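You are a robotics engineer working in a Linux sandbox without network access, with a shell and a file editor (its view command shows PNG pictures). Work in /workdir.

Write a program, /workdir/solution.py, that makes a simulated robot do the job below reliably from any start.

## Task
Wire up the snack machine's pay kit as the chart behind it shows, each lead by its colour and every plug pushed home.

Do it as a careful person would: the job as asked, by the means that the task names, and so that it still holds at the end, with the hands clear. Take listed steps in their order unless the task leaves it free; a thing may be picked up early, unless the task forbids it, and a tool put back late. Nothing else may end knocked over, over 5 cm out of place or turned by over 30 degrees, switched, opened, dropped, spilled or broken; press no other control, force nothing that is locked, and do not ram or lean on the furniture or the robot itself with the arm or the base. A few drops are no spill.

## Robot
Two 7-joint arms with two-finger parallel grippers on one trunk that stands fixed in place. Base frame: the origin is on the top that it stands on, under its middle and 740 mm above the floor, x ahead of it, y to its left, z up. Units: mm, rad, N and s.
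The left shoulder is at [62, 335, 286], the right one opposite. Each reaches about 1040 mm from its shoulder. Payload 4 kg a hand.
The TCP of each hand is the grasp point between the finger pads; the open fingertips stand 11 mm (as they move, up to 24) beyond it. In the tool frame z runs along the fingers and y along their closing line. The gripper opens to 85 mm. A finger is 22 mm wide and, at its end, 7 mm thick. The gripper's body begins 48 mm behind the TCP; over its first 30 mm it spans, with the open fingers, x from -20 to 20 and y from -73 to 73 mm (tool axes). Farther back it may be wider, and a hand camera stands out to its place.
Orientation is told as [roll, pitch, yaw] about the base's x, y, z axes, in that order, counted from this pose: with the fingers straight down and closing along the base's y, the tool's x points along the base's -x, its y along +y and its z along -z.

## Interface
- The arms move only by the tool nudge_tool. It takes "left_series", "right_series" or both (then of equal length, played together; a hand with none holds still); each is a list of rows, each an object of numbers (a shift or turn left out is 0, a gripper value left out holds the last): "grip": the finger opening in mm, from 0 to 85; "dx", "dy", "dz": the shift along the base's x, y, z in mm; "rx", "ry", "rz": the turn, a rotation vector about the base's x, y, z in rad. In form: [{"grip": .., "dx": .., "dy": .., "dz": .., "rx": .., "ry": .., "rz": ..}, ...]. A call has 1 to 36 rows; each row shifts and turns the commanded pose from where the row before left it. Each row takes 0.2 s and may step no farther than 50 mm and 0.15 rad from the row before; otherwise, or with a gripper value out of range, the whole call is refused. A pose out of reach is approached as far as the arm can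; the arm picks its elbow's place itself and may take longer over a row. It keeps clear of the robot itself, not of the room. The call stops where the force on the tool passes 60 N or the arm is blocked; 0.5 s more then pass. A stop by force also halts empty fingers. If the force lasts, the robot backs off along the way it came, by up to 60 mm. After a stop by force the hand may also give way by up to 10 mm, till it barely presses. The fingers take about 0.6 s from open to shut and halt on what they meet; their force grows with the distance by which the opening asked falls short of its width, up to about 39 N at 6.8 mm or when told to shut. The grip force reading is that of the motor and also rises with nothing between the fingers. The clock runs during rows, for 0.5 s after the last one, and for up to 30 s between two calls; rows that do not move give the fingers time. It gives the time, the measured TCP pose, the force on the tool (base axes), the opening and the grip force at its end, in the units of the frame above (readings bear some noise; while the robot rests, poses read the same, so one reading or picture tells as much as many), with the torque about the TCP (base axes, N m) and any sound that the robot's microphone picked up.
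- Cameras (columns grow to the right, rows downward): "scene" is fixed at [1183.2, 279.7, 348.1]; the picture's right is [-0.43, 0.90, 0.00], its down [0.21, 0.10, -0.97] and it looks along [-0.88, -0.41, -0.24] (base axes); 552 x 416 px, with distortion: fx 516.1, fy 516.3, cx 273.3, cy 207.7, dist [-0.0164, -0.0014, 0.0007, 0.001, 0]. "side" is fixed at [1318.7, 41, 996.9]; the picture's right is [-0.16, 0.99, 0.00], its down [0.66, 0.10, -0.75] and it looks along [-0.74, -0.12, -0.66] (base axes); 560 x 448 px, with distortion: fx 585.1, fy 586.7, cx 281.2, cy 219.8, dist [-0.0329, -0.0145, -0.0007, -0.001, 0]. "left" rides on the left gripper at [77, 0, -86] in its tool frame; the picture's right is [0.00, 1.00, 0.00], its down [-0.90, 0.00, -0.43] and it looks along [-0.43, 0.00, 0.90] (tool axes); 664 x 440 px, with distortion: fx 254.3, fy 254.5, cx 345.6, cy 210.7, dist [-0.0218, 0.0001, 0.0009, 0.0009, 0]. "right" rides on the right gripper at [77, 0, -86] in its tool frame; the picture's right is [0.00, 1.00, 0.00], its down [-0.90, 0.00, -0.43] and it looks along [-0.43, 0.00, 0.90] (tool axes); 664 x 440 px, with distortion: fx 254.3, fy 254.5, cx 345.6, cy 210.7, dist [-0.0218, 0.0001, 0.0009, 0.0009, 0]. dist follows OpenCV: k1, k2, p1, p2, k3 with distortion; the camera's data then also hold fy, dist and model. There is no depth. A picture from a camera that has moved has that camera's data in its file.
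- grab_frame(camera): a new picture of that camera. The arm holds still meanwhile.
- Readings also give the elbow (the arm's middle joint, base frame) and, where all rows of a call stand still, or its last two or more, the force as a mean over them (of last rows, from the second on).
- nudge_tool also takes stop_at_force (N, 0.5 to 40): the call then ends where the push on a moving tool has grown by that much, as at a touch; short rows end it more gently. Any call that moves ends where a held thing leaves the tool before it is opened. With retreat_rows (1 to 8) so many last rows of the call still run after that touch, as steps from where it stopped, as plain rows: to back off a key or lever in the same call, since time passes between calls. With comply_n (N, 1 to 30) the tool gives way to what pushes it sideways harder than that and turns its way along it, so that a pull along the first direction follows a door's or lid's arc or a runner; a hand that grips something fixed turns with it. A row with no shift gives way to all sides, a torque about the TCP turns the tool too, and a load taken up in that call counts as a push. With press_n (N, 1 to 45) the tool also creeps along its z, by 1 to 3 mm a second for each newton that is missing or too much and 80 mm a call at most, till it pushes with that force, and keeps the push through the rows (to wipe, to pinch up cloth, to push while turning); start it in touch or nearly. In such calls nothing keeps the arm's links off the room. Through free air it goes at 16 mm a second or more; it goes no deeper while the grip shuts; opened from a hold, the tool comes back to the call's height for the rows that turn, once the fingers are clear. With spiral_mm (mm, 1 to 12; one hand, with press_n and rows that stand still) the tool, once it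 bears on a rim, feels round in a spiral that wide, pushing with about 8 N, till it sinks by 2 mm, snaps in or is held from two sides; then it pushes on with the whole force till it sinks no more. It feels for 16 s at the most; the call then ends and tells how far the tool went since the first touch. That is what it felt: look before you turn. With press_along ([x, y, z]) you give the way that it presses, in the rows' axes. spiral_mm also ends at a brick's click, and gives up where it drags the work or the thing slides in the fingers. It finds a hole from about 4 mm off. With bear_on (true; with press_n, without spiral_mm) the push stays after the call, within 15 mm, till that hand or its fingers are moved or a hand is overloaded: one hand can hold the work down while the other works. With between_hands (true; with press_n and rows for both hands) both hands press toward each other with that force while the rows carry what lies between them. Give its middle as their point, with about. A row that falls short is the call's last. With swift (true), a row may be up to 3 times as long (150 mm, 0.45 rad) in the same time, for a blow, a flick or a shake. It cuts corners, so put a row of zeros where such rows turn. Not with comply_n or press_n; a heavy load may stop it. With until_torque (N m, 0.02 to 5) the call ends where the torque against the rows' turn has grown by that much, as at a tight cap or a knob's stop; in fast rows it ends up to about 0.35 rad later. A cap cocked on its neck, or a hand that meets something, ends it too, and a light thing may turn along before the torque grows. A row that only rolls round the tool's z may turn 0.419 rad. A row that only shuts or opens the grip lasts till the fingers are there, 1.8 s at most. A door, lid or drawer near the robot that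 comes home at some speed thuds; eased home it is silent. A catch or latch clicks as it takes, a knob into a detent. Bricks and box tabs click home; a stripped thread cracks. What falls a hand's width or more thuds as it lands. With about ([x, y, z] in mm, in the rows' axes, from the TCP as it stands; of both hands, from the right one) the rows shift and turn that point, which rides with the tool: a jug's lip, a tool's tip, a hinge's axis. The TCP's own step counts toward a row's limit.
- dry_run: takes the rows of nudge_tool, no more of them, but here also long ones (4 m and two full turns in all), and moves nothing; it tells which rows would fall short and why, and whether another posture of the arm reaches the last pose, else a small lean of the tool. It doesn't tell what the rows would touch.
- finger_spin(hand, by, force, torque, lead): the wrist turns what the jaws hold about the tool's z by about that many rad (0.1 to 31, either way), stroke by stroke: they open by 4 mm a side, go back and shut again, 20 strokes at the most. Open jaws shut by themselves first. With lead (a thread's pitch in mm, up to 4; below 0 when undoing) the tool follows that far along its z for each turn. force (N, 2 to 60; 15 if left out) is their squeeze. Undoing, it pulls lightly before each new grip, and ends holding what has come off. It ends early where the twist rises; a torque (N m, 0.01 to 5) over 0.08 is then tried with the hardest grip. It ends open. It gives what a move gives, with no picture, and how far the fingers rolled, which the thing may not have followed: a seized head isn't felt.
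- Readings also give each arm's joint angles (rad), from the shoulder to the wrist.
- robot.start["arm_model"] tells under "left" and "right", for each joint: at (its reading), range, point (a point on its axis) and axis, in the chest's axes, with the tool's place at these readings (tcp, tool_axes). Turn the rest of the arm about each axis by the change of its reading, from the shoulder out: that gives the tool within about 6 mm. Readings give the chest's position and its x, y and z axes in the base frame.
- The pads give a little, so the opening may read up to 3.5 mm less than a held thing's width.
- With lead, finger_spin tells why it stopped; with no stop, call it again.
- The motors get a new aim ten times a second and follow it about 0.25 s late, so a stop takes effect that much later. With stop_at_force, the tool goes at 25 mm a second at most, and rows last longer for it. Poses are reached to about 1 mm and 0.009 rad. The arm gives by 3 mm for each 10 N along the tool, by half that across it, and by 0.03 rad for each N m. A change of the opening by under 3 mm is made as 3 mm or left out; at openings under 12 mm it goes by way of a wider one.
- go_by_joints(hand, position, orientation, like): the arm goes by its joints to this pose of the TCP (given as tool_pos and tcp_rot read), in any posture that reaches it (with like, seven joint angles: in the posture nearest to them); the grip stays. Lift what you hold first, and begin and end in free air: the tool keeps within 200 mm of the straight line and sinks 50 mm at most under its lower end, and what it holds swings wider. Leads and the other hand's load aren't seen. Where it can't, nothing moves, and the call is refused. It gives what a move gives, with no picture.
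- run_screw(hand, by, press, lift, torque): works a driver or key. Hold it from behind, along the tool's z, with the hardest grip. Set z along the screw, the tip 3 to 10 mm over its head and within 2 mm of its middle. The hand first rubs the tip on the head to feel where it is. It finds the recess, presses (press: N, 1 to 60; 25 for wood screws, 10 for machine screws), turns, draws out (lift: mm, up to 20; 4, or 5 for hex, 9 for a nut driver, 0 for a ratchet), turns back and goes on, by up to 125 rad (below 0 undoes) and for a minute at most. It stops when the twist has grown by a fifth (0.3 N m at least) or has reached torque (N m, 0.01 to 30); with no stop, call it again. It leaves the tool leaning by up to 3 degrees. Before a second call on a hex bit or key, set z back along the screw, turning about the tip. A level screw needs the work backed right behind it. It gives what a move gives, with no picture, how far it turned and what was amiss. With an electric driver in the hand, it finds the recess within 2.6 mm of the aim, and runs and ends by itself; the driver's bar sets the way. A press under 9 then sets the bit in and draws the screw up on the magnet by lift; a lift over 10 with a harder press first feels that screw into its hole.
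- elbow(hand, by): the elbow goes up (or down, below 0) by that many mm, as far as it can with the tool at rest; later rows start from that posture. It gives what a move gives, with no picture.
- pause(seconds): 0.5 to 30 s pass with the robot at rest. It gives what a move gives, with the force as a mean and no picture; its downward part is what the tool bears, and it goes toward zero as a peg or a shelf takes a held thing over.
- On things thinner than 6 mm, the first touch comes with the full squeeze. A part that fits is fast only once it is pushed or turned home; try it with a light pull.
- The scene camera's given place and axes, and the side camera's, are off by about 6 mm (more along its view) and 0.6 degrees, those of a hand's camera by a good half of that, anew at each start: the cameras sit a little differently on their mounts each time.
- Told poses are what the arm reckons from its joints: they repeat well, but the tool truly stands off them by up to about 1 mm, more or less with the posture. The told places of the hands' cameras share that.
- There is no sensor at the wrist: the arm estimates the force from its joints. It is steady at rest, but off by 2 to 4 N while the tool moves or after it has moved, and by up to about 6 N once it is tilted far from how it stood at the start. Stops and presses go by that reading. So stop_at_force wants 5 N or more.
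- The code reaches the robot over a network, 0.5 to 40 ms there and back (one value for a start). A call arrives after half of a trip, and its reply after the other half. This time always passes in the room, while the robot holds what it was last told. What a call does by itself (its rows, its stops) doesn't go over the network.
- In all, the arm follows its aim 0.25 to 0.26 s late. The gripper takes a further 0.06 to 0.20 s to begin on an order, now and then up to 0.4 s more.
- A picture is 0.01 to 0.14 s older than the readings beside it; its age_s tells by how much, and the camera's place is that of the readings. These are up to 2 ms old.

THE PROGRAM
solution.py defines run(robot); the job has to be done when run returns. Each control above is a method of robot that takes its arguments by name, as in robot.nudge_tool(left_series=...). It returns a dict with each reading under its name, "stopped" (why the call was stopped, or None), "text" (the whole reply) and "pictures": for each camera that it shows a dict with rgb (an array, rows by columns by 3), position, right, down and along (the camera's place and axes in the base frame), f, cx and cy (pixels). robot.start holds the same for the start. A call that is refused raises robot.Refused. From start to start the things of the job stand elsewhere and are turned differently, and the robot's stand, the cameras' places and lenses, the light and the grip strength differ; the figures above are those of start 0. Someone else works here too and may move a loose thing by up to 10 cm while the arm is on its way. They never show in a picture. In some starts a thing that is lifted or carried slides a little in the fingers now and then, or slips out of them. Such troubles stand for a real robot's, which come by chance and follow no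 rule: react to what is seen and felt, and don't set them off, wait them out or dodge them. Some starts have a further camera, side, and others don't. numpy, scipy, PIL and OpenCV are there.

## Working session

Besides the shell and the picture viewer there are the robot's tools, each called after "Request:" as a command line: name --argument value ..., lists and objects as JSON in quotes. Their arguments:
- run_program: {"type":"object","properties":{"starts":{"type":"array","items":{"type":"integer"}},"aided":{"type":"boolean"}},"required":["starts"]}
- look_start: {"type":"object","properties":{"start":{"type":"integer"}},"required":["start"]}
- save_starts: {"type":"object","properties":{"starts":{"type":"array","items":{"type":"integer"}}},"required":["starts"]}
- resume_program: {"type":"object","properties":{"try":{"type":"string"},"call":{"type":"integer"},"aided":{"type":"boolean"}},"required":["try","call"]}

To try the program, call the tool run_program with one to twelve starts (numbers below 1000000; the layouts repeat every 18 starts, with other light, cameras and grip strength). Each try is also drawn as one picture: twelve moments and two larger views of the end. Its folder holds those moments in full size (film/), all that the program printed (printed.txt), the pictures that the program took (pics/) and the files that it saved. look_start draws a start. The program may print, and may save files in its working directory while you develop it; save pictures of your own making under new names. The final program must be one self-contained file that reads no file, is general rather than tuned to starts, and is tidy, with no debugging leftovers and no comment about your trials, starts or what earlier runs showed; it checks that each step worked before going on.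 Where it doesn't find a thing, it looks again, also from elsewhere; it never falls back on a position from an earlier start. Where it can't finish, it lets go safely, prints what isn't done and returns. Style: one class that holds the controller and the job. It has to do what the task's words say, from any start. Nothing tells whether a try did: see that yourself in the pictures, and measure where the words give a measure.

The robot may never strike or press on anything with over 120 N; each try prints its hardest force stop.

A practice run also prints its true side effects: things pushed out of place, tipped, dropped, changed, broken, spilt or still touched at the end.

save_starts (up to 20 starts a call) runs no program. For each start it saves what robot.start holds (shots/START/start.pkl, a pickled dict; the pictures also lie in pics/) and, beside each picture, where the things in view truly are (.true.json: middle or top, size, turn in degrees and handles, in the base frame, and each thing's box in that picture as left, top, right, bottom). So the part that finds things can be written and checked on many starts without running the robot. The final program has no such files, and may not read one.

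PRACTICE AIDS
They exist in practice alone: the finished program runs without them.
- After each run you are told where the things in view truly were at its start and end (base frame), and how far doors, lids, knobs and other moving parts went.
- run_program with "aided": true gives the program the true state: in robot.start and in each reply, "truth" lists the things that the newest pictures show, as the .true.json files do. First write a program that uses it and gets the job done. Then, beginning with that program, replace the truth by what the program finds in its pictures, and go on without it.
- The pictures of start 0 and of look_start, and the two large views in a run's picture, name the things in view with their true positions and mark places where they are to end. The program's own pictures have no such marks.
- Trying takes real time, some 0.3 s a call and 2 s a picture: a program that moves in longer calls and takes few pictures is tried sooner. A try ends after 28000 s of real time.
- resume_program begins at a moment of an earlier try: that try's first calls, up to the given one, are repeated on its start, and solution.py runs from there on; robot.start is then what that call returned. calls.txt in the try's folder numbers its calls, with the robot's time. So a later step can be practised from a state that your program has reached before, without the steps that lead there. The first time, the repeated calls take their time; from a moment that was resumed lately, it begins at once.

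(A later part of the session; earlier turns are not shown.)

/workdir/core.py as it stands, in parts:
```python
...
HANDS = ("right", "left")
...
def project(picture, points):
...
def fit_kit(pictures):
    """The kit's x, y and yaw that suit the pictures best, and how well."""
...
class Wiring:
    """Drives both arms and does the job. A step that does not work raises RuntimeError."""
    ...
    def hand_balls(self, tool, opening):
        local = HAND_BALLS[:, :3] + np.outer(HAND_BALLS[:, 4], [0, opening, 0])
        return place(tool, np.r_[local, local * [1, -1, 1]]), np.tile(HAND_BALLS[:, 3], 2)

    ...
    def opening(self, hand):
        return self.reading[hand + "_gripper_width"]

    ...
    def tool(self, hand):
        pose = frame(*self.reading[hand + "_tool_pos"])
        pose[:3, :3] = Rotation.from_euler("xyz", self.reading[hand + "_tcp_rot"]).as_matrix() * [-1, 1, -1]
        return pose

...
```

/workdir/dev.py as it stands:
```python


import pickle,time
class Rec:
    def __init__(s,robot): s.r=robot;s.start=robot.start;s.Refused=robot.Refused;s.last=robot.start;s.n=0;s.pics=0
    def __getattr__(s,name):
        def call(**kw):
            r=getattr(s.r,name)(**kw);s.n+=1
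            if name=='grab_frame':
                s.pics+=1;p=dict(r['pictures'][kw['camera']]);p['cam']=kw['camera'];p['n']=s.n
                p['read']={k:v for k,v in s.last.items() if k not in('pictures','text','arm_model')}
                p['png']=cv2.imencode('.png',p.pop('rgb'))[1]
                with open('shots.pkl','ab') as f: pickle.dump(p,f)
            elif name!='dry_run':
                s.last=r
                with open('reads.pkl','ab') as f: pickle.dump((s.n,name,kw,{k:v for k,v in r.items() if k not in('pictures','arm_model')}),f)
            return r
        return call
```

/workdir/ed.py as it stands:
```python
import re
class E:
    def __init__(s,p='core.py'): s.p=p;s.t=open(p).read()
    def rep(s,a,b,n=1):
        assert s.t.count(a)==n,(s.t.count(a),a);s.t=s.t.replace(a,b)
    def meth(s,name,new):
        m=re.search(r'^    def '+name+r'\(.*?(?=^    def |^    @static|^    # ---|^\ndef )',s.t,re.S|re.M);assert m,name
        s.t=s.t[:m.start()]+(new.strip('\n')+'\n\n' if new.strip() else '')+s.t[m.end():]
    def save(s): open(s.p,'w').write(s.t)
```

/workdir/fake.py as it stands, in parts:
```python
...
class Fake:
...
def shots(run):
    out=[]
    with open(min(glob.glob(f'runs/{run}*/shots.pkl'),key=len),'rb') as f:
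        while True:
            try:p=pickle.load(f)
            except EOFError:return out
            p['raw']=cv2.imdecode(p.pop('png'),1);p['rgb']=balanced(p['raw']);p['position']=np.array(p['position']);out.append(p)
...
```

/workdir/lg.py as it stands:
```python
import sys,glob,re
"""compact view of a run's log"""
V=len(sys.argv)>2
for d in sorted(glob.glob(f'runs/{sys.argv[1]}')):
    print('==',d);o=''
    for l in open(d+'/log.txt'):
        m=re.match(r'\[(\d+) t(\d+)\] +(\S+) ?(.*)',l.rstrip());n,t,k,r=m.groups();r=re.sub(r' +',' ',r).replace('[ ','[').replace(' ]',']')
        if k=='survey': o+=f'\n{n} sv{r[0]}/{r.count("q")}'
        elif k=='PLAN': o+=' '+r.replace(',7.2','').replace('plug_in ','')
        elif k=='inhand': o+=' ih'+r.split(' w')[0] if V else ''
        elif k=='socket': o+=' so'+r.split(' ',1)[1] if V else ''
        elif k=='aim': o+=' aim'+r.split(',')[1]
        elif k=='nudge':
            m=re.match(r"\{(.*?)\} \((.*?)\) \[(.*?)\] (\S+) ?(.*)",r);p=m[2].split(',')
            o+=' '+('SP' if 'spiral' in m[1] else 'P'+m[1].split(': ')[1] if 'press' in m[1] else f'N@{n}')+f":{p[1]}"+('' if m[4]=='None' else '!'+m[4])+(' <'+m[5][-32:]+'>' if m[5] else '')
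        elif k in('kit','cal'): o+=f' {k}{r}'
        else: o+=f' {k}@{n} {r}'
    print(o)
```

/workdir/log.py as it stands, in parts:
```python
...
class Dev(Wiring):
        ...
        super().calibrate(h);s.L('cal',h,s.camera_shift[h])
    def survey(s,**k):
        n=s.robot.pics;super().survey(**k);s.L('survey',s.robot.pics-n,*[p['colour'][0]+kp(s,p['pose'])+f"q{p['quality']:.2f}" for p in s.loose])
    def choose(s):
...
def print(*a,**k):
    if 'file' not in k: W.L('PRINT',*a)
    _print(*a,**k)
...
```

Request:
run_program --starts '[1,9,10,4,11,12,13,14,15,16,17]'

```text
start 1: the program crashed; ended at 109 s after 44 calls; force stops 0; side effects: none; picture: runs/021_start1/film.png
truly, at the start (base frame, mm): red lead middle [297.0, -283.0, 3.0]; red plug middle [183.0, -219.0, 8.0], turned 28.0 degrees; red plug middle [307.0, -153.0, 8.0], turned 28.0 degrees; yellow lead middle [339.0, -294.0, 3.0]; yellow plug middle [135.0, -267.0, 8.0], turned 40.0 degrees; yellow plug middle [350.0, -88.0, 8.0], turned 40.0 degrees; green lead middle [596.0, -33.0, 4.0]; green plug middle [572.0, 98.0, 8.0], turned 40.0 degrees; green plug middle [470.0, 3.0, 8.0], turned 42.0 degrees; blue lead middle [620.0, 1.0, 3.0]; blue plug middle [582.0, 210.0, 8.0], turned 53.0 degrees; blue plug middle [423.0, -25.0, 8.0], turned 51.0 degrees
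truly, at the end (base frame, mm): red lead middle [297.0, -283.0, 3.0]; red plug middle [183.0, -219.0, 8.0], turned 28.0 degrees; red plug middle [307.0, -153.0, 8.0], turned 28.0 degrees; yellow lead middle [339.0, -294.0, 3.0]; yellow plug middle [135.0, -267.0, 8.0], turned 40.0 degrees; yellow plug middle [350.0, -88.0, 8.0], turned 40.0 degrees; green lead middle [596.0, -33.0, 4.0]; green plug middle [572.0, 98.0, 8.0], turned 40.0 degrees; green plug middle [470.0, 3.0, 8.0], turned 42.0 degrees; blue lead middle [620.0, 1.0, 3.0]; blue plug middle [582.0, 210.0, 8.0], turned 53.0 degrees; blue plug middle [423.0, -25.0, 8.0], turned 51.0 degrees
Traceback (most recent call last):
  File "solution.py", line 1280, in run
    W=Dev(Rec(robot));W.run()
                      ~~~~~^^
  File "solution.py", line 1196, in run
    step()
    ~~~~^^
  File "solution.py", line 1194, in <lambda>
    for step in (lambda: (self.prepare(), self.wire()), lambda: self.take_turn("left"), lambda: self.take_turn("right")):
                                          ~~~~~~~~~^^
  File "solution.py", line 1186, in wire
    stuck = 0 if self.advance(anew=stuck > 0) else stuck + 1
                 ~~~~~~~~~~~~^^^^^^^^^^^^^^^^
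  File "solution.py", line 1167, in advance
    self.survey(anew)
    ~~~~~~~~~~~^^^^^^
TypeError: Dev.survey() takes 1 positional argument but 2 were given

start 9: the program crashed; ended at 126 s after 48 calls; force stops 0; side effects: none; picture: runs/021_start9/film.png
truly, at the start (base frame, mm): red lead middle [364.0, -152.0, 3.0]; red plug middle [240.0, -194.0, 8.0], turned 76.0 degrees; red plug middle [273.0, -58.0, 8.0], turned 76.0 degrees; yellow lead middle [332.0, -218.0, 3.0]; yellow plug middle [127.0, -237.0, 8.0], turned 53.0 degrees; yellow plug middle [297.0, -15.0, 8.0], turned 53.0 degrees; green lead middle [527.0, -10.0, 4.0]; green plug middle [447.0, 87.0, 8.0], turned 71.0 degrees; green plug middle [392.0, -41.0, 8.0], turned 76.0 degrees; blue lead middle [628.0, -65.0, -4.0]; blue plug middle [666.0, 139.0, 8.0], turned 32.0 degrees; blue plug middle [436.0, -15.0, 8.0], turned 28.0 degrees
truly, at the end (base frame, mm): red lead middle [364.0, -152.0, 3.0]; red plug middle [240.0, -194.0, 8.0], turned 76.0 degrees; red plug middle [273.0, -58.0, 8.0], turned 76.0 degrees; yellow lead middle [332.0, -218.0, 3.0]; yellow plug middle [127.0, -237.0, 8.0], turned 53.0 degrees; yellow plug middle [297.0, -15.0, 8.0], turned 53.0 degrees; green lead middle [527.0, -10.0, 4.0]; green plug middle [447.0, 87.0, 8.0], turned 71.0 degrees; green plug middle [392.0, -41.0, 8.0], turned 76.0 degrees; blue lead middle [628.0, -65.0, -4.0]; blue plug middle [666.0, 139.0, 8.0], turned 32.0 degrees; blue plug middle [436.0, -15.0, 8.0], turned 28.0 degrees
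Traceback (most recent call last):
  File "solution.py", line 1280, in run
    W=Dev(Rec(robot));W.run()
                      ~~~~~^^
  File "solution.py", line 1196, in run
    step()
    ~~~~^^
  File "solution.py", line 1194, in <lambda>
    for step in (lambda: (self.prepare(), self.wire()), lambda: self.take_turn("left"), lambda: self.take_turn("right")):
                                          ~~~~~~~~~^^
  File "solution.py", line 1186, in wire
    stuck = 0 if self.advance(anew=stuck > 0) else stuck + 1
                 ~~~~~~~~~~~~^^^^^^^^^^^^^^^^
  File "solution.py", line 1167, in advance
    self.survey(anew)
    ~~~~~~~~~~~^^^^^^
TypeError: Dev.survey() takes 1 positional argument but 2 were given

start 10: the program crashed; ended at 95 s after 40 calls; force stops 0; side effects: none; picture: runs/021_start10/film.png
truly, at the start (base frame, mm): red lead middle [250.0, -191.0, 3.0]; red plug middle [130.0, -138.0, 8.0], turned 34.0 degrees; red plug middle [247.0, -60.0, 8.0], turned 34.0 degrees; yellow lead middle [392.0, -249.0, 3.0]; yellow plug middle [189.0, -284.0, 8.0], turned 57.0 degrees; yellow plug middle [341.0, -49.0, 8.0], turned 57.0 degrees; green lead middle [584.0, -93.0, 3.0]; green plug middle [518.0, 21.0, 8.0], turned 62.0 degrees; green plug middle [453.0, -103.0, 8.0], turned 62.0 degrees; blue lead middle [576.0, -32.0, 3.0]; blue plug middle [640.0, 163.0, 8.0], turned 22.0 degrees; blue plug middle [381.0, 57.0, 8.0], turned 22.0 degrees
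truly, at the end (base frame, mm): red lead middle [250.0, -191.0, 3.0]; red plug middle [130.0, -138.0, 8.0], turned 34.0 degrees; red plug middle [247.0, -60.0, 8.0], turned 34.0 degrees; yellow lead middle [392.0, -249.0, 3.0]; yellow plug middle [189.0, -284.0, 8.0], turned 57.0 degrees; yellow plug middle [341.0, -49.0, 8.0], turned 57.0 degrees; green lead middle [584.0, -93.0, 3.0]; green plug middle [518.0, 21.0, 8.0], turned 62.0 degrees; green plug middle [453.0, -103.0, 8.0], turned 62.0 degrees; blue lead middle [576.0, -32.0, 3.0]; blue plug middle [640.0, 163.0, 8.0], turned 22.0 degrees; blue plug middle [381.0, 57.0, 8.0], turned 22.0 degrees
Traceback (most recent call last):
  File "solution.py", line 1280, in run
    W=Dev(Rec(robot));W.run()
                      ~~~~~^^
  File "solution.py", line 1196, in run
    step()
    ~~~~^^
  File "solution.py", line 1194, in <lambda>
    for step in (lambda: (self.prepare(), self.wire()), lambda: self.take_turn("left"), lambda: self.take_turn("right")):
                                          ~~~~~~~~~^^
  File "solution.py", line 1186, in wire
    stuck = 0 if self.advance(anew=stuck > 0) else stuck + 1
                 ~~~~~~~~~~~~^^^^^^^^^^^^^^^^
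  File "solution.py", line 1167, in advance
    self.survey(anew)
    ~~~~~~~~~~~^^^^^^
TypeError: Dev.survey() takes 1 positional argument but 2 were given

start 4: the program crashed; ended at 95 s after 37 calls; force stops 0; side effects: none; picture: runs/021_start4/film.png
truly, at the start (base frame, mm): red lead middle [287.0, -226.0, 3.0]; red plug middle [164.0, -182.0, 8.0], turned 38.0 degrees; red plug middle [275.0, -96.0, 8.0], turned 38.0 degrees; yellow lead middle [438.0, -279.0, -8.0]; yellow plug middle [234.0, -300.0, 8.0], turned 53.0 degrees; yellow plug middle [404.0, -77.0, 8.0], turned 53.0 degrees; green lead middle [569.0, -31.0, 3.0]; green plug middle [569.0, 101.0, 8.0], turned 32.0 degrees; green plug middle [451.0, 26.0, 8.0], turned 32.0 degrees; blue lead middle [592.0, -32.0, 3.0]; blue plug middle [616.0, 172.0, 8.0], turned 36.0 degrees; blue plug middle [390.0, 6.0, 8.0], turned 36.0 degrees
truly, at the end (base frame, mm): red lead middle [287.0, -226.0, 3.0]; red plug middle [164.0, -182.0, 8.0], turned 38.0 degrees; red plug middle [275.0, -96.0, 8.0], turned 38.0 degrees; yellow lead middle [438.0, -279.0, -8.0]; yellow plug middle [234.0, -300.0, 8.0], turned 53.0 degrees; yellow plug middle [404.0, -77.0, 8.0], turned 53.0 degrees; green lead middle [569.0, -31.0, 3.0]; green plug middle [569.0, 101.0, 8.0], turned 32.0 degrees; green plug middle [451.0, 26.0, 8.0], turned 32.0 degrees; blue lead middle [592.0, -32.0, 3.0]; blue plug middle [616.0, 172.0, 8.0], turned 36.0 degrees; blue plug middle [390.0, 6.0, 8.0], turned 36.0 degrees
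Traceback (most recent call last):
  File "solution.py", line 1280, in run
    W=Dev(Rec(robot));W.run()
                      ~~~~~^^
  File "solution.py", line 1196, in run
    step()
    ~~~~^^
  File "solution.py", line 1194, in <lambda>
    for step in (lambda: (self.prepare(), self.wire()), lambda: self.take_turn("left"), lambda: self.take_turn("right")):
                                          ~~~~~~~~~^^
  File "solution.py", line 1186, in wire
    stuck = 0 if self.advance(anew=stuck > 0) else stuck + 1
                 ~~~~~~~~~~~~^^^^^^^^^^^^^^^^
  File "solution.py", line 1167, in advance
    self.survey(anew)
    ~~~~~~~~~~~^^^^^^
TypeError: Dev.survey() takes 1 positional argument but 2 were given

start 11: the program crashed; ended at 130 s after 52 calls; force stops 0; side effects: none; picture: runs/021_start11/film.png
truly, at the start (base frame, mm): red lead middle [315.0, -220.0, 3.0]; red plug middle [185.0, -210.0, 8.0], turned 53.0 degrees; red plug middle [269.0, -98.0, 8.0], turned 53.0 degrees; yellow lead middle [304.0, -276.0, 3.0]; yellow plug middle [104.0, -224.0, 8.0], turned 33.0 degrees; yellow plug middle [340.0, -72.0, 8.0], turned 33.0 degrees; green lead middle [468.0, 2.0, 3.0]; green plug middle [412.0, 120.0, 8.0], turned 56.0 degrees; green plug middle [334.0, 3.0, 8.0], turned 56.0 degrees; blue lead middle [646.0, -61.0, -6.0]; blue plug middle [617.0, 140.0, 8.0], turned 51.0 degrees; blue plug middle [442.0, -78.0, 8.0], turned 51.0 degrees
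truly, at the end (base frame, mm): red lead middle [315.0, -220.0, 3.0]; red plug middle [185.0, -210.0, 8.0], turned 53.0 degrees; red plug middle [269.0, -98.0, 8.0], turned 53.0 degrees; yellow lead middle [304.0, -276.0, 3.0]; yellow plug middle [104.0, -224.0, 8.0], turned 33.0 degrees; yellow plug middle [340.0, -72.0, 8.0], turned 33.0 degrees; green lead middle [468.0, 2.0, 3.0]; green plug middle [412.0, 120.0, 8.0], turned 56.0 degrees; green plug middle [334.0, 3.0, 8.0], turned 56.0 degrees; blue lead middle [646.0, -61.0, -6.0]; blue plug middle [617.0, 140.0, 8.0], turned 51.0 degrees; blue plug middle [442.0, -78.0, 8.0], turned 51.0 degrees
Traceback (most recent call last):
  File "solution.py", line 1280, in run
    W=Dev(Rec(robot));W.run()
                      ~~~~~^^
  File "solution.py", line 1196, in run
    step()
    ~~~~^^
  File "solution.py", line 1194, in <lambda>
    for step in (lambda: (self.prepare(), self.wire()), lambda: self.take_turn("left"), lambda: self.take_turn("right")):
                                          ~~~~~~~~~^^
  File "solution.py", line 1186, in wire
    stuck = 0 if self.advance(anew=stuck > 0) else stuck + 1
                 ~~~~~~~~~~~~^^^^^^^^^^^^^^^^
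  File "solution.py", line 1167, in advance
    self.survey(anew)
    ~~~~~~~~~~~^^^^^^
TypeError: Dev.survey() takes 1 positional argument but 2 were given

start 12: the program crashed; ended at 93 s after 36 calls; force stops 0; side effects: none; picture: runs/021_start12/film.png
truly, at the start (base frame, mm): red lead middle [283.0, -233.0, 3.0]; red plug middle [162.0, -182.0, 8.0], turned 35.0 degrees; red plug middle [277.0, -102.0, 8.0], turned 35.0 degrees; yellow lead middle [398.0, -290.0, -3.0]; yellow plug middle [192.0, -298.0, 8.0], turned 49.0 degrees; yellow plug middle [375.0, -86.0, 8.0], turned 49.0 degrees; green lead middle [594.0, 81.0, 3.0]; green plug middle [526.0, 194.0, 8.0], turned 63.0 degrees; green plug middle [462.0, 69.0, 8.0], turned 63.0 degrees; blue lead middle [647.0, 44.0, 3.0]; blue plug middle [572.0, 234.0, 8.0], turned 65.0 degrees; blue plug middle [452.0, -19.0, 8.0], turned 65.0 degrees
truly, at the end (base frame, mm): red lead middle [283.0, -233.0, 3.0]; red plug middle [162.0, -182.0, 8.0], turned 35.0 degrees; red plug middle [277.0, -102.0, 8.0], turned 35.0 degrees; yellow lead middle [398.0, -290.0, -3.0]; yellow plug middle [192.0, -298.0, 8.0], turned 49.0 degrees; yellow plug middle [375.0, -86.0, 8.0], turned 49.0 degrees; green lead middle [594.0, 81.0, 3.0]; green plug middle [526.0, 194.0, 8.0], turned 63.0 degrees; green plug middle [462.0, 69.0, 8.0], turned 63.0 degrees; blue lead middle [647.0, 44.0, 3.0]; blue plug middle [572.0, 234.0, 8.0], turned 65.0 degrees; blue plug middle [452.0, -19.0, 8.0], turned 65.0 degrees
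Traceback (most recent call last):
  File "solution.py", line 1280, in run
    W=Dev(Rec(robot));W.run()
                      ~~~~~^^
  File "solution.py", line 1196, in run
    step()
    ~~~~^^
  File "solution.py", line 1194, in <lambda>
    for step in (lambda: (self.prepare(), self.wire()), lambda: self.take_turn("left"), lambda: self.take_turn("right")):
                                          ~~~~~~~~~^^
  File "solution.py", line 1186, in wire
    stuck = 0 if self.advance(anew=stuck > 0) else stuck + 1
                 ~~~~~~~~~~~~^^^^^^^^^^^^^^^^
  File "solution.py", line 1167, in advance
    self.survey(anew)
    ~~~~~~~~~~~^^^^^^
TypeError: Dev.survey() takes 1 positional argument but 2 were given

start 13: the program crashed; ended at 106 s after 43 calls; force stops 0; side effects: none; picture: runs/021_start13/film.png
truly, at the start (base frame, mm): red lead middle [371.0, -269.0, 5.0]; red plug middle [260.0, -196.0, 8.0], turned 25.0 degrees; red plug middle [389.0, -141.0, 8.0], turned 26.0 degrees; yellow lead middle [363.0, -219.0, 3.0]; yellow plug middle [163.0, -252.0, 8.0], turned 56.0 degrees; yellow plug middle [317.0, -18.0, 8.0], turned 56.0 degrees; green lead middle [530.0, 14.0, 3.0]; green plug middle [516.0, 146.0, 8.0], turned 38.0 degrees; green plug middle [406.0, 59.0, 8.0], turned 38.0 degrees; blue lead middle [614.0, -28.0, 3.0]; blue plug middle [579.0, 174.0, 8.0], turned 53.0 degrees; blue plug middle [410.0, -50.0, 8.0], turned 53.0 degrees
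truly, at the end (base frame, mm): red lead middle [371.0, -269.0, 5.0]; red plug middle [260.0, -196.0, 8.0], turned 25.0 degrees; red plug middle [389.0, -141.0, 8.0], turned 26.0 degrees; yellow lead middle [363.0, -219.0, 3.0]; yellow plug middle [163.0, -252.0, 8.0], turned 56.0 degrees; yellow plug middle [317.0, -18.0, 8.0], turned 56.0 degrees; green lead middle [530.0, 14.0, 3.0]; green plug middle [516.0, 146.0, 8.0], turned 38.0 degrees; green plug middle [406.0, 59.0, 8.0], turned 38.0 degrees; blue lead middle [614.0, -28.0, 3.0]; blue plug middle [579.0, 174.0, 8.0], turned 53.0 degrees; blue plug middle [410.0, -50.0, 8.0], turned 53.0 degrees
Traceback (most recent call last):
  File "solution.py", line 1280, in run
    W=Dev(Rec(robot));W.run()
                      ~~~~~^^
  File "solution.py", line 1196, in run
    step()
    ~~~~^^
  File "solution.py", line 1194, in <lambda>
    for step in (lambda: (self.prepare(), self.wire()), lambda: self.take_turn("left"), lambda: self.take_turn("right")):
                                          ~~~~~~~~~^^
  File "solution.py", line 1186, in wire
    stuck = 0 if self.advance(anew=stuck > 0) else stuck + 1
                 ~~~~~~~~~~~~^^^^^^^^^^^^^^^^
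  File "solution.py", line 1167, in advance
    self.survey(anew)
    ~~~~~~~~~~~^^^^^^
TypeError: Dev.survey() takes 1 positional argument but 2 were given

start 14: the program ran to its end; ended at 49 s after 20 calls; force stops 0; side effects: none; picture: runs/021_start14/film.png
truly, at the start (base frame, mm): red lead middle [387.0, -112.0, 3.0]; red plug middle [257.0, -107.0, 8.0], turned 56.0 degrees; red plug middle [336.0, 8.0, 8.0], turned 56.0 degrees; yellow lead middle [405.0, -275.0, -2.0]; yellow plug middle [199.0, -265.0, 8.0], turned 45.0 degrees; yellow plug middle [399.0, -68.0, 8.0], turned 45.0 degrees; green lead middle [648.0, -19.0, 4.0]; green plug middle [562.0, 84.0, 8.0], turned 71.0 degrees; green plug middle [520.0, -50.0, 8.0], turned 71.0 degrees; blue lead middle [625.0, 3.0, 3.0]; blue plug middle [627.0, 205.0, 8.0], turned 42.0 degrees; blue plug middle [418.0, 18.0, 8.0], turned 42.0 degrees
truly, at the end (base frame, mm): red lead middle [387.0, -112.0, 3.0]; red plug middle [257.0, -107.0, 8.0], turned 56.0 degrees; red plug middle [336.0, 8.0, 8.0], turned 56.0 degrees; yellow lead middle [405.0, -275.0, -2.0]; yellow plug middle [199.0, -265.0, 8.0], turned 45.0 degrees; yellow plug middle [399.0, -68.0, 8.0], turned 45.0 degrees; green lead middle [648.0, -19.0, 4.0]; green plug middle [562.0, 84.0, 8.0], turned 71.0 degrees; green plug middle [520.0, -50.0, 8.0], turned 71.0 degrees; blue lead middle [625.0, 3.0, 3.0]; blue plug middle [627.0, 205.0, 8.0], turned 42.0 degrees; blue plug middle [418.0, 18.0, 8.0], turned 42.0 degrees
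Giving up: the kit was not found.
Not done: no plug is home in power unit, POWER, keypad, KEYS, COINS, coin checker, CARD, card reader.

start 15: the program crashed; ended at 91 s after 36 calls; force stops 0; side effects: none; picture: runs/021_start15/film.png
truly, at the start (base frame, mm): red lead middle [535.0, -136.0, 5.0]; red plug middle [420.0, -72.0, 8.0], turned 29.0 degrees; red plug middle [543.0, -6.0, 8.0], turned 28.0 degrees; yellow lead middle [471.0, -107.0, 3.0]; yellow plug middle [278.0, -30.0, 8.0], turned 26.0 degrees; yellow plug middle [532.0, 88.0, 8.0], turned 26.0 degrees; green lead middle [696.0, 79.0, 3.0]; green plug middle [736.0, 200.0, 8.0], turned 10.0 degrees; green plug middle [599.0, 175.0, 8.0], turned 10.0 degrees; blue lead middle [804.0, 110.0, -2.0]; blue plug middle [735.0, 302.0, 8.0], turned 63.0 degrees; blue plug middle [607.0, 53.0, 8.0], turned 63.0 degrees
truly, at the end (base frame, mm): red lead middle [535.0, -136.0, 5.0]; red plug middle [420.0, -72.0, 8.0], turned 29.0 degrees; red plug middle [543.0, -6.0, 8.0], turned 28.0 degrees; yellow lead middle [471.0, -107.0, 3.0]; yellow plug middle [278.0, -30.0, 8.0], turned 26.0 degrees; yellow plug middle [532.0, 88.0, 8.0], turned 26.0 degrees; green lead middle [696.0, 79.0, 3.0]; green plug middle [736.0, 200.0, 8.0], turned 10.0 degrees; green plug middle [599.0, 175.0, 8.0], turned 10.0 degrees; blue lead middle [804.0, 110.0, -2.0]; blue plug middle [735.0, 302.0, 8.0], turned 63.0 degrees; blue plug middle [607.0, 53.0, 8.0], turned 63.0 degrees
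Traceback (most recent call last):
  File "solution.py", line 1280, in run
    W=Dev(Rec(robot));W.run()
                      ~~~~~^^
  File "solution.py", line 1196, in run
    step()
    ~~~~^^
  File "solution.py", line 1194, in <lambda>
    for step in (lambda: (self.prepare(), self.wire()), lambda: self.take_turn("left"), lambda: self.take_turn("right")):
                                          ~~~~~~~~~^^
  File "solution.py", line 1186, in wire
    stuck = 0 if self.advance(anew=stuck > 0) else stuck + 1
                 ~~~~~~~~~~~~^^^^^^^^^^^^^^^^
  File "solution.py", line 1167, in advance
    self.survey(anew)
    ~~~~~~~~~~~^^^^^^
TypeError: Dev.survey() takes 1 positional argument but 2 were given

start 16: the program crashed; ended at 88 s after 38 calls; force stops 0; side effects: none; picture: runs/021_start16/film.png
truly, at the start (base frame, mm): red lead middle [555.0, -81.0, 4.0]; red plug middle [460.0, 10.0, 8.0], turned 14.0 degrees; red plug middle [597.0, 43.0, 8.0], turned 14.0 degrees; yellow lead middle [534.0, -161.0, -4.0]; yellow plug middle [328.0, -155.0, 8.0], turned 46.0 degrees; yellow plug middle [524.0, 44.0, 8.0], turned 45.0 degrees; green lead middle [703.0, 120.0, 3.0]; green plug middle [704.0, 252.0, 8.0], turned 32.0 degrees; green plug middle [585.0, 179.0, 8.0], turned 32.0 degrees; blue lead middle [776.0, 127.0, 3.0]; blue plug middle [772.0, 332.0, 8.0], turned 44.0 degrees; blue plug middle [571.0, 137.0, 8.0], turned 44.0 degrees
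truly, at the end (base frame, mm): red lead middle [555.0, -81.0, 4.0]; red plug middle [460.0, 10.0, 8.0], turned 14.0 degrees; red plug middle [597.0, 43.0, 8.0], turned 14.0 degrees; yellow lead middle [534.0, -161.0, -4.0]; yellow plug middle [328.0, -155.0, 8.0], turned 46.0 degrees; yellow plug middle [524.0, 44.0, 8.0], turned 45.0 degrees; green lead middle [703.0, 120.0, 3.0]; green plug middle [704.0, 252.0, 8.0], turned 32.0 degrees; green plug middle [585.0, 179.0, 8.0], turned 32.0 degrees; blue lead middle [776.0, 127.0, 3.0]; blue plug middle [772.0, 332.0, 8.0], turned 44.0 degrees; blue plug middle [571.0, 137.0, 8.0], turned 44.0 degrees
Traceback (most recent call last):
  File "solution.py", line 1280, in run
    W=Dev(Rec(robot));W.run()
                      ~~~~~^^
  File "solution.py", line 1196, in run
    step()
    ~~~~^^
  File "solution.py", line 1194, in <lambda>
    for step in (lambda: (self.prepare(), self.wire()), lambda: self.take_turn("left"), lambda: self.take_turn("right")):
                                          ~~~~~~~~~^^
  File "solution.py", line 1186, in wire
    stuck = 0 if self.advance(anew=stuck > 0) else stuck + 1
                 ~~~~~~~~~~~~^^^^^^^^^^^^^^^^
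  File "solution.py", line 1167, in advance
    self.survey(anew)
    ~~~~~~~~~~~^^^^^^
TypeError: Dev.survey() takes 1 positional argument but 2 were given

start 17: the program crashed; ended at 90 s after 40 calls; force stops 0; side effects: none; picture: runs/021_start17/film.png
truly, at the start (base frame, mm): red lead middle [560.0, -122.0, 5.0]; red plug middle [430.0, -110.0, 8.0], turned 56.0 degrees; red plug middle [513.0, -1.0, 8.0], turned 52.0 degrees; yellow lead middle [473.0, -146.0, 3.0]; yellow plug middle [282.0, -52.0, 8.0], turned 25.0 degrees; yellow plug middle [544.0, 46.0, 8.0], turned 21.0 degrees; green lead middle [692.0, 155.0, 3.0]; green plug middle [681.0, 286.0, 8.0], turned 37.0 degrees; green plug middle [569.0, 203.0, 8.0], turned 37.0 degrees; blue lead middle [723.0, 147.0, 3.0]; blue plug middle [711.0, 352.0, 8.0], turned 47.0 degrees; blue plug middle [518.0, 149.0, 8.0], turned 47.0 degrees
truly, at the end (base frame, mm): red lead middle [560.0, -122.0, 5.0]; red plug middle [430.0, -110.0, 8.0], turned 56.0 degrees; red plug middle [513.0, -1.0, 8.0], turned 52.0 degrees; yellow lead middle [473.0, -146.0, 3.0]; yellow plug middle [282.0, -52.0, 8.0], turned 25.0 degrees; yellow plug middle [544.0, 46.0, 8.0], turned 21.0 degrees; green lead middle [692.0, 155.0, 3.0]; green plug middle [681.0, 286.0, 8.0], turned 37.0 degrees; green plug middle [569.0, 203.0, 8.0], turned 37.0 degrees; blue lead middle [723.0, 147.0, 3.0]; blue plug middle [711.0, 352.0, 8.0], turned 47.0 degrees; blue plug middle [518.0, 149.0, 8.0], turned 47.0 degrees
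Traceback (most recent call last):
  File "solution.py", line 1280, in run
    W=Dev(Rec(robot));W.run()
                      ~~~~~^^
  File "solution.py", line 1196, in run
    step()
    ~~~~^^
  File "solution.py", line 1194, in <lambda>
    for step in (lambda: (self.prepare(), self.wire()), lambda: self.take_turn("left"), lambda: self.take_turn("right")):
                                          ~~~~~~~~~^^
  File "solution.py", line 1186, in wire
    stuck = 0 if self.advance(anew=stuck > 0) else stuck + 1
                 ~~~~~~~~~~~~^^^^^^^^^^^^^^^^
  File "solution.py", line 1167, in advance
    self.survey(anew)
    ~~~~~~~~~~~^^^^^^
TypeError: Dev.survey() takes 1 positional argument but 2 were given
```

```bash
cd /workdir && sed -i 's/def survey(s,\*\*k):/def survey(s,*a):/; s/super().survey(\*\*k)/super().survey(*a)/' log.py && cat core.py dev.py log.py > solution.py && python3 lg.py '021*' && cat fake.py vs.py && ls runs/021_start14 runs/021_start14/pics
```

```text
== runs/021_start1
 kit[313.89 49.09 44.64] kit[310.5 35. 45.85] calleft [-3.56 3.07 9.68] calright [-1.01 -1.43 -6.08] kit[309.25 37.03 44.86]
== runs/021_start10
 kit[301.98 46.98 45.21] kit[309.91 51.98 44.43] calleft [-3.25 -0.49 5.43] calright [3.83 -0.25 0.52] kit[311.98 35.58 45.24]
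== runs/021_start11
 kit[314.5 35. 45.] kit[315.91 40.41 44.61] calleft [6.47 -1.08 -5.58] calright [1.85 2.59 -5.04] kit[309.77 35.5 44.67]
== runs/021_start12
 kit[306.61 44.09 44.4] kit[318.14 35.91 45.07] calleft [-0.27 1.5 -0.59] calright [-1.35 0.59 -2.73] kit[311.32 35.32 45.17]
== runs/021_start13
 kit[317.86 37.86 44.79] kit[302.98 46.91 46.21] calleft [-0.98 0.42 4.25] calright [2.5 2.58 -0.25] kit[312.11 35.13 45.26]
== runs/021_start14
 kit[326.11 45.91 46.26] PRINT@19 Giving up: the kit was not found. PRINT@20 Not done: no plug is home in power unit, POWER, keypad, KEYS, COINS, coin checker, CARD, card reader.
== runs/021_start15
 kit[435.5 178.89 45.26] kit[458.48 165.09 46.42] calleft [1.25 -0.61 -3.3] calright [4.75 4.69 -8.58] kit[452.93 176.39 45.25]
== runs/021_start16
 kit[452.02 185.91 44.79] kit[450.91 185.91 46.63] calleft [0.07 3.49 1.84] calright [2.58 3.89 0.08] kit[454.24 177.07 45.33]
== runs/021_start17
 kit[443.39 185. 45.21] kit[448.55 178.05 44.87] calleft [-0.07 -1.77 -1.36] calright [-2. 0.52 1.4] kit[450.69 177.42 45.05]
== runs/021_start4
 kit[300.5 47.98 44.64] kit[311.11 41.52 44.33] calleft [5.59 1.35 -5.51] calright [-0.82 2.33 -1.01] kit[310.06 33.7 44.73]
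== runs/021_start9
 kit[317.02 41.11 45.21] kit[317.48 36.36 45.03] calleft [2.19 -2.11 -0.02] calright [-2.75 1.16 -2.43] kit[310.75 35.68 44.9]
import pickle,numpy as np,cv2,glob
from core import *
np.set_printoptions(precision=2,suppress=True,linewidth=170)
class Fake:
    class Refused(Exception):pass
    def __init__(s,n): s.start=pickle.load(open(f'shots/{n}/start.pkl','rb'))
def shots(run):
    out=[]
    with open(min(glob.glob(f'runs/{run}*/shots.pkl'),key=len),'rb') as f:
        while True:
            try:p=pickle.load(f)
            except EOFError:return out
            p['raw']=cv2.imdecode(p.pop('png'),1);p['rgb']=balanced(p['raw']);p['position']=np.array(p['position']);out.append(p)
import json
def truth(n):
    T={}
    for c in ('side','scene','left','right'):
        for t in json.load(open(f'shots/{n%18}/pics/000_{c}.true.json'))['things']:
            if 'plug' in t['name']: T[(t['name'].split()[0],)+tuple(t['centre'][:2])]=t['yaw']
    return [(c,x,y,a) for (c,x,y),a in sorted(T.items())]
def reads(run):
    out=[]
    with open(min(glob.glob(f'runs/{run}*/reads.pkl'),key=len),'rb') as f:
        while True:
            try:out.append(pickle.load(f))
            except EOFError:return out
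"""vs.py RUN n1 n2 ... : montage of the shots nearest at/after these calls (turned upright)"""
import sys
from fake import *
S=shots(sys.argv[1]);ims=[]
for n in map(int,sys.argv[2:]):
    p=next(p for p in S if p['n']>=n);im=p['raw'][...,::-1]
    if p['cam'] in HANDS: im=im[::-1,::-1]
    im=cv2.resize(np.ascontiguousarray(im),(664,440));cv2.putText(im,f"{p['n']} {p['cam']}",(5,20),0,.7,(255,0,255),2);ims.append(im)
while len(ims)%2: ims.append(ims[0]*0)
cv2.imwrite('v/s.png',np.vstack([np.hstack(ims[i:i+2]) for i in range(0,len(ims),2)]))
runs/021_start14:
calls.txt
film
film.png
log.txt
pics
printed.txt
reads.pkl
shots.pkl
solution.py

runs/021_start14/pics:
000_left.json
000_left.png
000_right.json
000_right.png
000_scene.json
000_scene.png
000_side.json
000_side.png
010_scene.json
010_scene.png
011_side.json
011_side.png
015_right.json
015_right.png
018_right.json
018_right.png
022_right.json
022_right.png
024_right.json
024_right.png
```

```bash
cd /workdir && python3 - <<'EOF'
from fake import *
S=shots('021_start14')
for p in S:
    f,q=fit_kit([p]);print(p['n'],p['cam'],f,np.degrees(f[2]),q, p['raw'].mean((0,1)), p['rgb'].mean((0,1)))
ims=[cv2.resize(np.ascontiguousarray(p['raw'][...,::-1][::-1,::-1] if p['cam'] in HANDS else p['raw'][...,::-1]),(664,440)) for p in S]
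while len(ims)%2: ims.append(ims[0]*0)
cv2.imwrite('v/s.png',np.vstack([np.hstack(ims[i:i+2]) for i in range(0,len(ims),2)]))
for s in (1,4,9,10,11,12,13,15,16,17):
    p=next(p for p in shots(f'021_start{s}') if p['cam']=='right');print(s,fit_kit([p])[1])
EOF
```

```text
8 scene [305.8   44.39   0.78] 44.791156883674816 0.7648457994274795 [125.37 115.85 105.4 ] [129.44 130.24 130.89]
9 side [317.52  20.91   0.81] 46.26050714928781 0.8290564978761508 [100.15  91.    79.08] [110.63 110.13 109.67]
12 right [669.14 215.87   4.51] 258.65602615246735 0.4707310955342849 [117.84 108.08  94.83] [120.99 119.39 118.55]
14 right [ 251.41 -197.97    6.12] 350.4170119358019 0.5066041892856346 [118.4  109.01  95.69] [119.7  118.36 116.54]
17 right [ 399.5  -391.91    2.59] 148.530649734387 0.4824358731148121 [96.53 90.79 82.3 ] [101.32 102.68 104.24]
19 right [ 100.04 -417.98    1.33] 76.00323156101159 0.41940951298110596 [87.03 81.   72.08] [96.7  97.13 97.83]
1 0.5305642402683793
4 0.6160470931992185
9 0.6024857217979824
10 0.668485080456176
11 0.6019661427143176
12 0.6420397323589518
13 0.5403323644848081
15 0.49263428350705485
16 0.6441550436106802
17 0.5749391677600314
```

View /workdir/v/s.png

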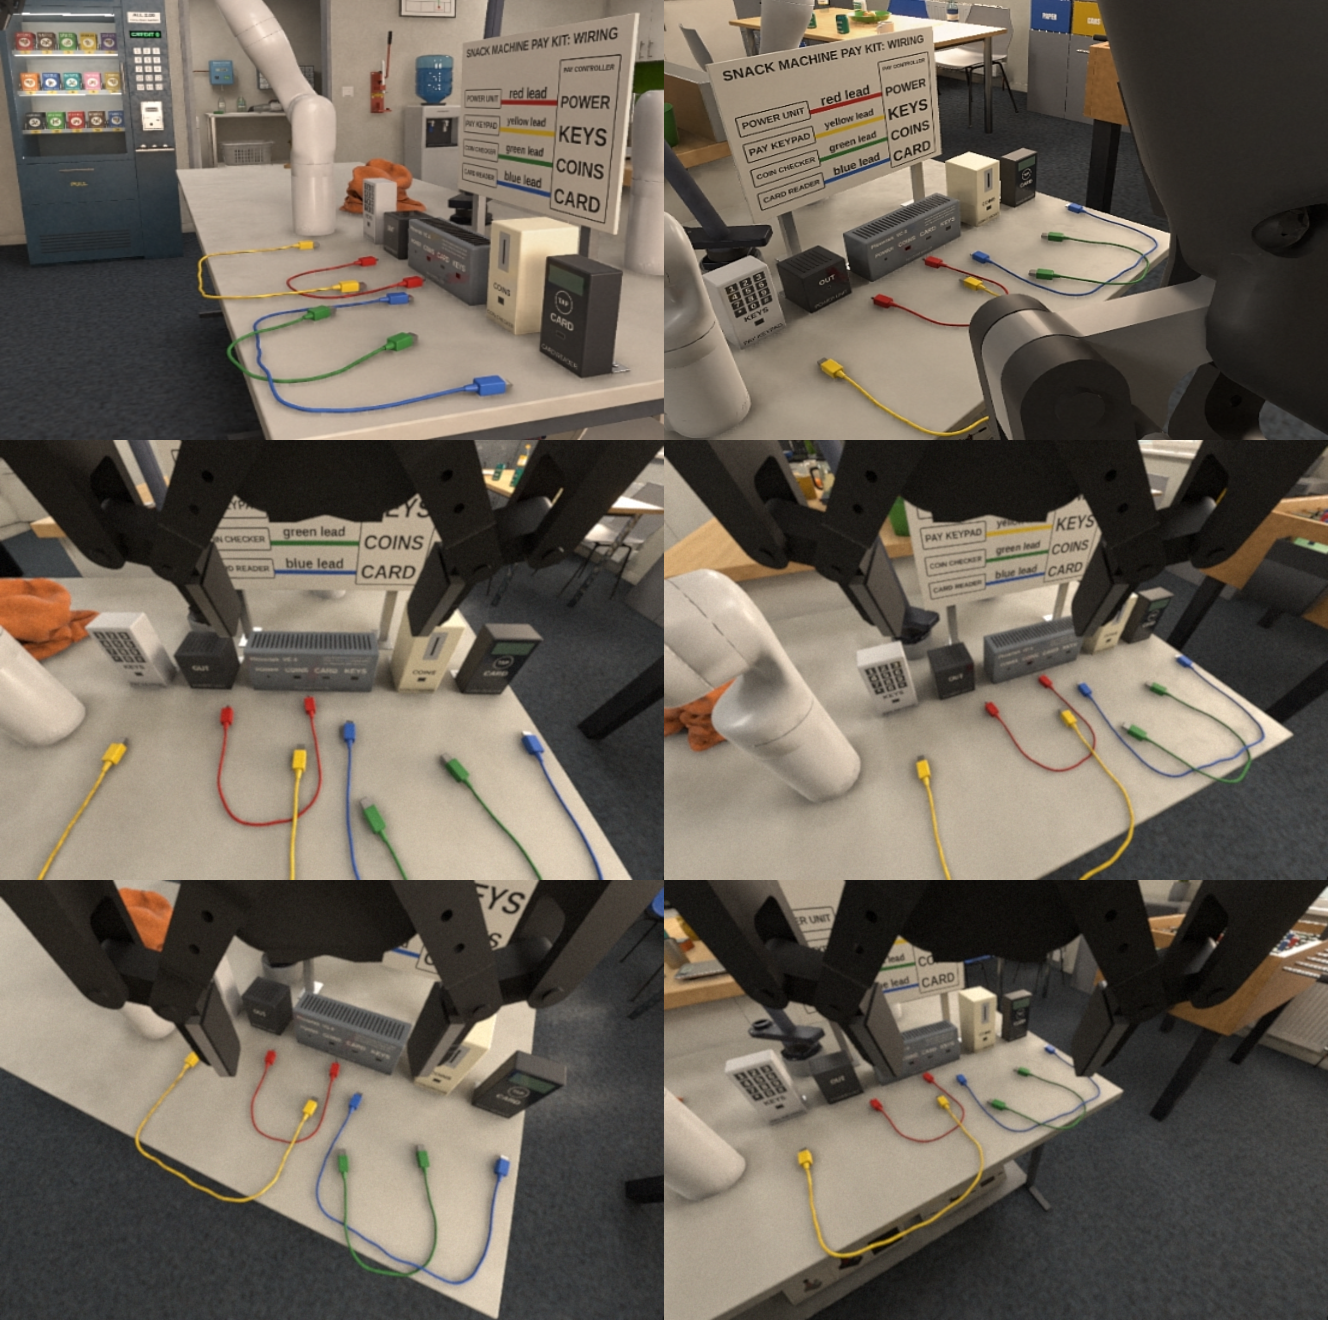

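```bash
cd /workdir && cat > t5.py <<'EOF'
from fake import *
import re,sys
def masked(w,p):
    w.reading=p['read'];hand=p['cam']
    centres,radii=w.hand_balls(w.tool(hand),w.opening(hand))
    depth=(centres-p['position'])@p['along'];rgb=p['rgb'].copy()
    for pixel,radius in zip(project(p,centres)[depth>20],(p['f']*(radii+5)/depth)[depth>20]):
        cv2.circle(rgb,pixel.astype(int).tolist(),int(radius),(np.nan,)*3,-1)
    return dict(p,rgb=rgb)
w=Wiring(Fake(0))
p=next(p for p in shots('021_start14') if p['cam']=='right');m=masked(w,p)
cv2.imwrite('v/s.png',np.nan_to_num(m['rgb'],nan=128).clip(0,255).astype(np.uint8)[::-1,::-1,::-1])
EOF
python3 t5.py
```

```text
(no output)
```

View /workdir/v/s.png

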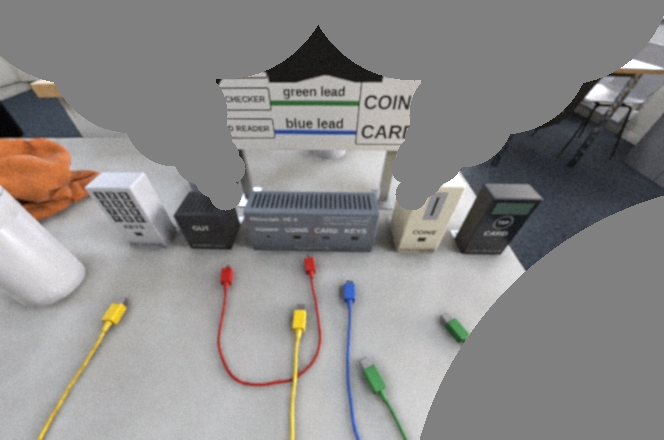

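```bash
cd /workdir && cat > t5.py <<'EOF'
from fake import *
import re,sys
def masked(p):
    rgb=p['rgb'].copy();near=rgb[int(p['cy'])+25:];near[near.max(2)<75]=np.nan
    return dict(p,rgb=rgb)
for run in sys.argv[1:]:
    S=shots(run);K=re.findall(r'kit \[(.*?)\]',open(f'runs/{run}/log.txt').read());T=np.array(K[-1].split(),float) if len(K)==3 else np.array([310,35,45.])
    fx=[p for p in S[:2] if p['cam'] not in HANDS];h=masked(next(p for p in S if p['cam']=='right'))
    o=''
    for name,P in(('scene',fx[:1]),('hand',[h]),('sc+h',[fx[0],h]),('all',fx+[h])):
        f,q=fit_kit(P);f[2]=np.degrees(f[2]);d=(f-T);a=np.radians(T[2]);o+=f'  {name} {d[0]*np.cos(a)+d[1]*np.sin(a):5.0f}{-d[0]*np.sin(a)+d[1]*np.cos(a):4.0f}{d[2]:5.1f} q{q:.2f}'
    print(run[4:].ljust(8),len(fx),o,flush=True)
EOF
(python3 t5.py 021_start{1,4,9,10,11,12,13,14} > pt1.txt & python3 t5.py 021_start{15,16,17} 020_start{2,3,5,6,8} > pt2.txt; wait; cat pt1.txt pt2.txt)
```

```text
start1   2   scene     0  -6 -0.0 q0.91  hand    -1  -3  0.2 q0.78  sc+h    -1  -4  0.3 q0.84  all    10   3  0.8 q0.74
start4   2   scene    -9  32 -0.5 q0.65  hand     3   5  0.0 q0.80  sc+h    10  14  0.3 q0.64  all     7  13  0.3 q0.71
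start9   2   scene    18  -7  0.2 q0.83  hand     7  -4  0.5 q0.73  sc+h    14  -6 -0.4 q0.77  all     7  -1  0.6 q0.71
start10  2   scene   -11  14 -0.7 q0.57  hand     8  16 -0.3 q0.76  sc+h    -2  16 -0.4 q0.65  all     4  15 -0.4 q0.72
start11  2   scene     0  -4  0.6 q0.83  hand    12  -2  0.1 q0.74  sc+h     3  -3 -0.1 q0.77  all     5  -3 -0.1 q0.79
start12  2   scene     3  16 -0.2 q0.58  hand     6  -4 -0.1 q0.78  sc+h     4   6  0.1 q0.65  all     6   7 -0.2 q0.72
start13  2   scene    43 -15 -0.0 q0.72  hand    -2  12 -1.0 q0.75  sc+h    22   3  0.5 q0.59  all     1   3 -0.0 q0.67
start14  2   scene     4  10 -0.2 q0.76  hand    12  -5 -0.4 q0.71  sc+h    12   2  0.0 q0.70  all    19  -2  1.2 q0.64
start15  2   scene   -14  11 -0.5 q0.82  hand     8  -5  2.7 q0.70  sc+h   -10   5  0.6 q0.66  all   -10   8  0.8 q0.67
start16  2   scene     0  14 -0.5 q0.89  hand     8   5  1.3 q0.79  sc+h     1  11  0.3 q0.82  all     4   7 -0.1 q0.77
start17  2   scene   -10  21 -0.0 q0.64  hand     4   2  2.3 q0.75  sc+h    -5   5  0.5 q0.65  all    -0   6  0.5 q0.71
start2   2   scene     4  15 -1.1 q0.85  hand     9  18  0.7 q0.76  sc+h     6  15 -0.8 q0.80  all    10  14 -0.5 q0.50
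start3   2   scene    -6  19 -0.6 q0.76  hand     6   2  0.1 q0.78  sc+h    -2  16 -0.1 q0.72  all     1   8 -0.6 q0.73
start5   2   scene    -3   7  0.1 q0.84  hand     5   9  0.8 q0.74  sc+h    -3   8  0.5 q0.78  all    -3   6  0.1 q0.76
start6   2   scene    32 -11  1.1 q0.85  hand     3   1  2.3 q0.77  sc+h     3  -4  1.1 q0.76  all     4   3  0.9 q0.76
start8   2   scene     9  -8 -0.4 q0.87  hand     1   6  2.0 q0.76  sc+h    -0  -1  0.2 q0.78  all     2   5 -0.3 q0.75
```

```bash
cd /workdir && cat > e7.py <<'EOF'
from ed import E
e=E()
e.rep('''            if picture is not None:
                found, quality = fit_kit([picture])
''','''            if picture is not None:
                behind_fingers = picture["rgb"][int(picture["cy"]) + 25:]
                behind_fingers[behind_fingers.max(2) < 75] = np.nan
                found, quality = fit_kit([picture])
''')
e.save()
EOF
python3 e7.py && cat core.py dev.py log.py > solution.py && python3 -c "import solution"
```

```text
(no output)
```

Request:
run_program --starts '[14]'

```text
start 14: the program ran to its end; ended at 2137 s after 1279 calls; force stops 0; side effects: none; picture: runs/022_start14/film.png
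truly, at the start (base frame, mm): red lead middle [387.0, -112.0, 3.0]; red plug middle [257.0, -107.0, 8.0], turned 56.0 degrees; red plug middle [336.0, 8.0, 8.0], turned 56.0 degrees; yellow lead middle [405.0, -275.0, -2.0]; yellow plug middle [199.0, -265.0, 8.0], turned 45.0 degrees; yellow plug middle [399.0, -68.0, 8.0], turned 45.0 degrees; green lead middle [648.0, -19.0, 4.0]; green plug middle [562.0, 84.0, 8.0], turned 71.0 degrees; green plug middle [520.0, -50.0, 8.0], turned 71.0 degrees; blue lead middle [625.0, 3.0, 3.0]; blue plug middle [627.0, 205.0, 8.0], turned 42.0 degrees; blue plug middle [418.0, 18.0, 8.0], turned 42.0 degrees
truly, at the end (base frame, mm): red lead middle [305.0, -144.0, 19.0]; red plug middle [186.0, -108.0, 40.0], turned 45.0 degrees; red plug middle [268.0, -27.0, 40.0], turned 45.0 degrees; yellow lead middle [331.0, -152.0, 15.0]; yellow plug middle [100.0, -192.0, 40.0], turned 45.0 degrees; yellow plug middle [372.0, 80.0, 40.0], turned 44.0 degrees; green lead middle [461.0, -45.0, 13.0]; green plug middle [495.0, 65.0, 11.0], turned 41.0 degrees; green plug middle [302.0, 10.0, 40.0], turned 46.0 degrees; blue lead middle [548.0, 45.0, 14.0]; blue plug middle [540.0, 245.0, 40.0], turned 45.0 degrees; blue plug middle [338.0, 43.0, 40.0], turned 45.0 degrees
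Setback: the green plug did not go home.
Setback: the green plug did not go home.
Setback: the green plug did not go home.
Setback: the green plug does not sit right in the fingers.
Setback: the green plug did not go home.
Setback: the green plug does not sit right in the fingers.
Setback: the green plug does not sit right in the fingers.
Setback: the green plug is no longer where it was seen.
Setback: the green plug does not sit right in the fingers.
Setback: the green plug does not sit right in the fingers.
Setback: the green plug did not go home.
Setback: the green plug is no longer where it was seen.
Setback: the green plug is no longer where it was seen.
Setback: the green plug does not sit right in the fingers.
Setback: the green plug did not go home.
Setback: the green plug does not sit right in the fingers.
Setback: the green plug is no longer where it was seen.
Setback: the green plug is no longer where it was seen.
Setback: the green plug is no longer where it was seen.
Setback: the green plug is no longer where it was seen.
Setback: the green plug is no longer where it was seen.
Setback: the green plug is no longer where it was seen.
Setback: the green plug is no longer where it was seen.
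Setback: the green plug is no longer where it was seen.
Setback: the green plug is no longer where it was seen.
Setback: the green plug is no longer where it was seen.
Setback: the green plug is no longer where it was seen.
Setback: the green plug is no longer where it was seen.
Setback: the green plug is no longer where it was seen.
Setback: the green plug is no longer where it was seen.
Setback: the green plug is no longer where it was seen.
Setback: the green plug is no longer where it was seen.
Not done: no plug is home in coin checker.
```

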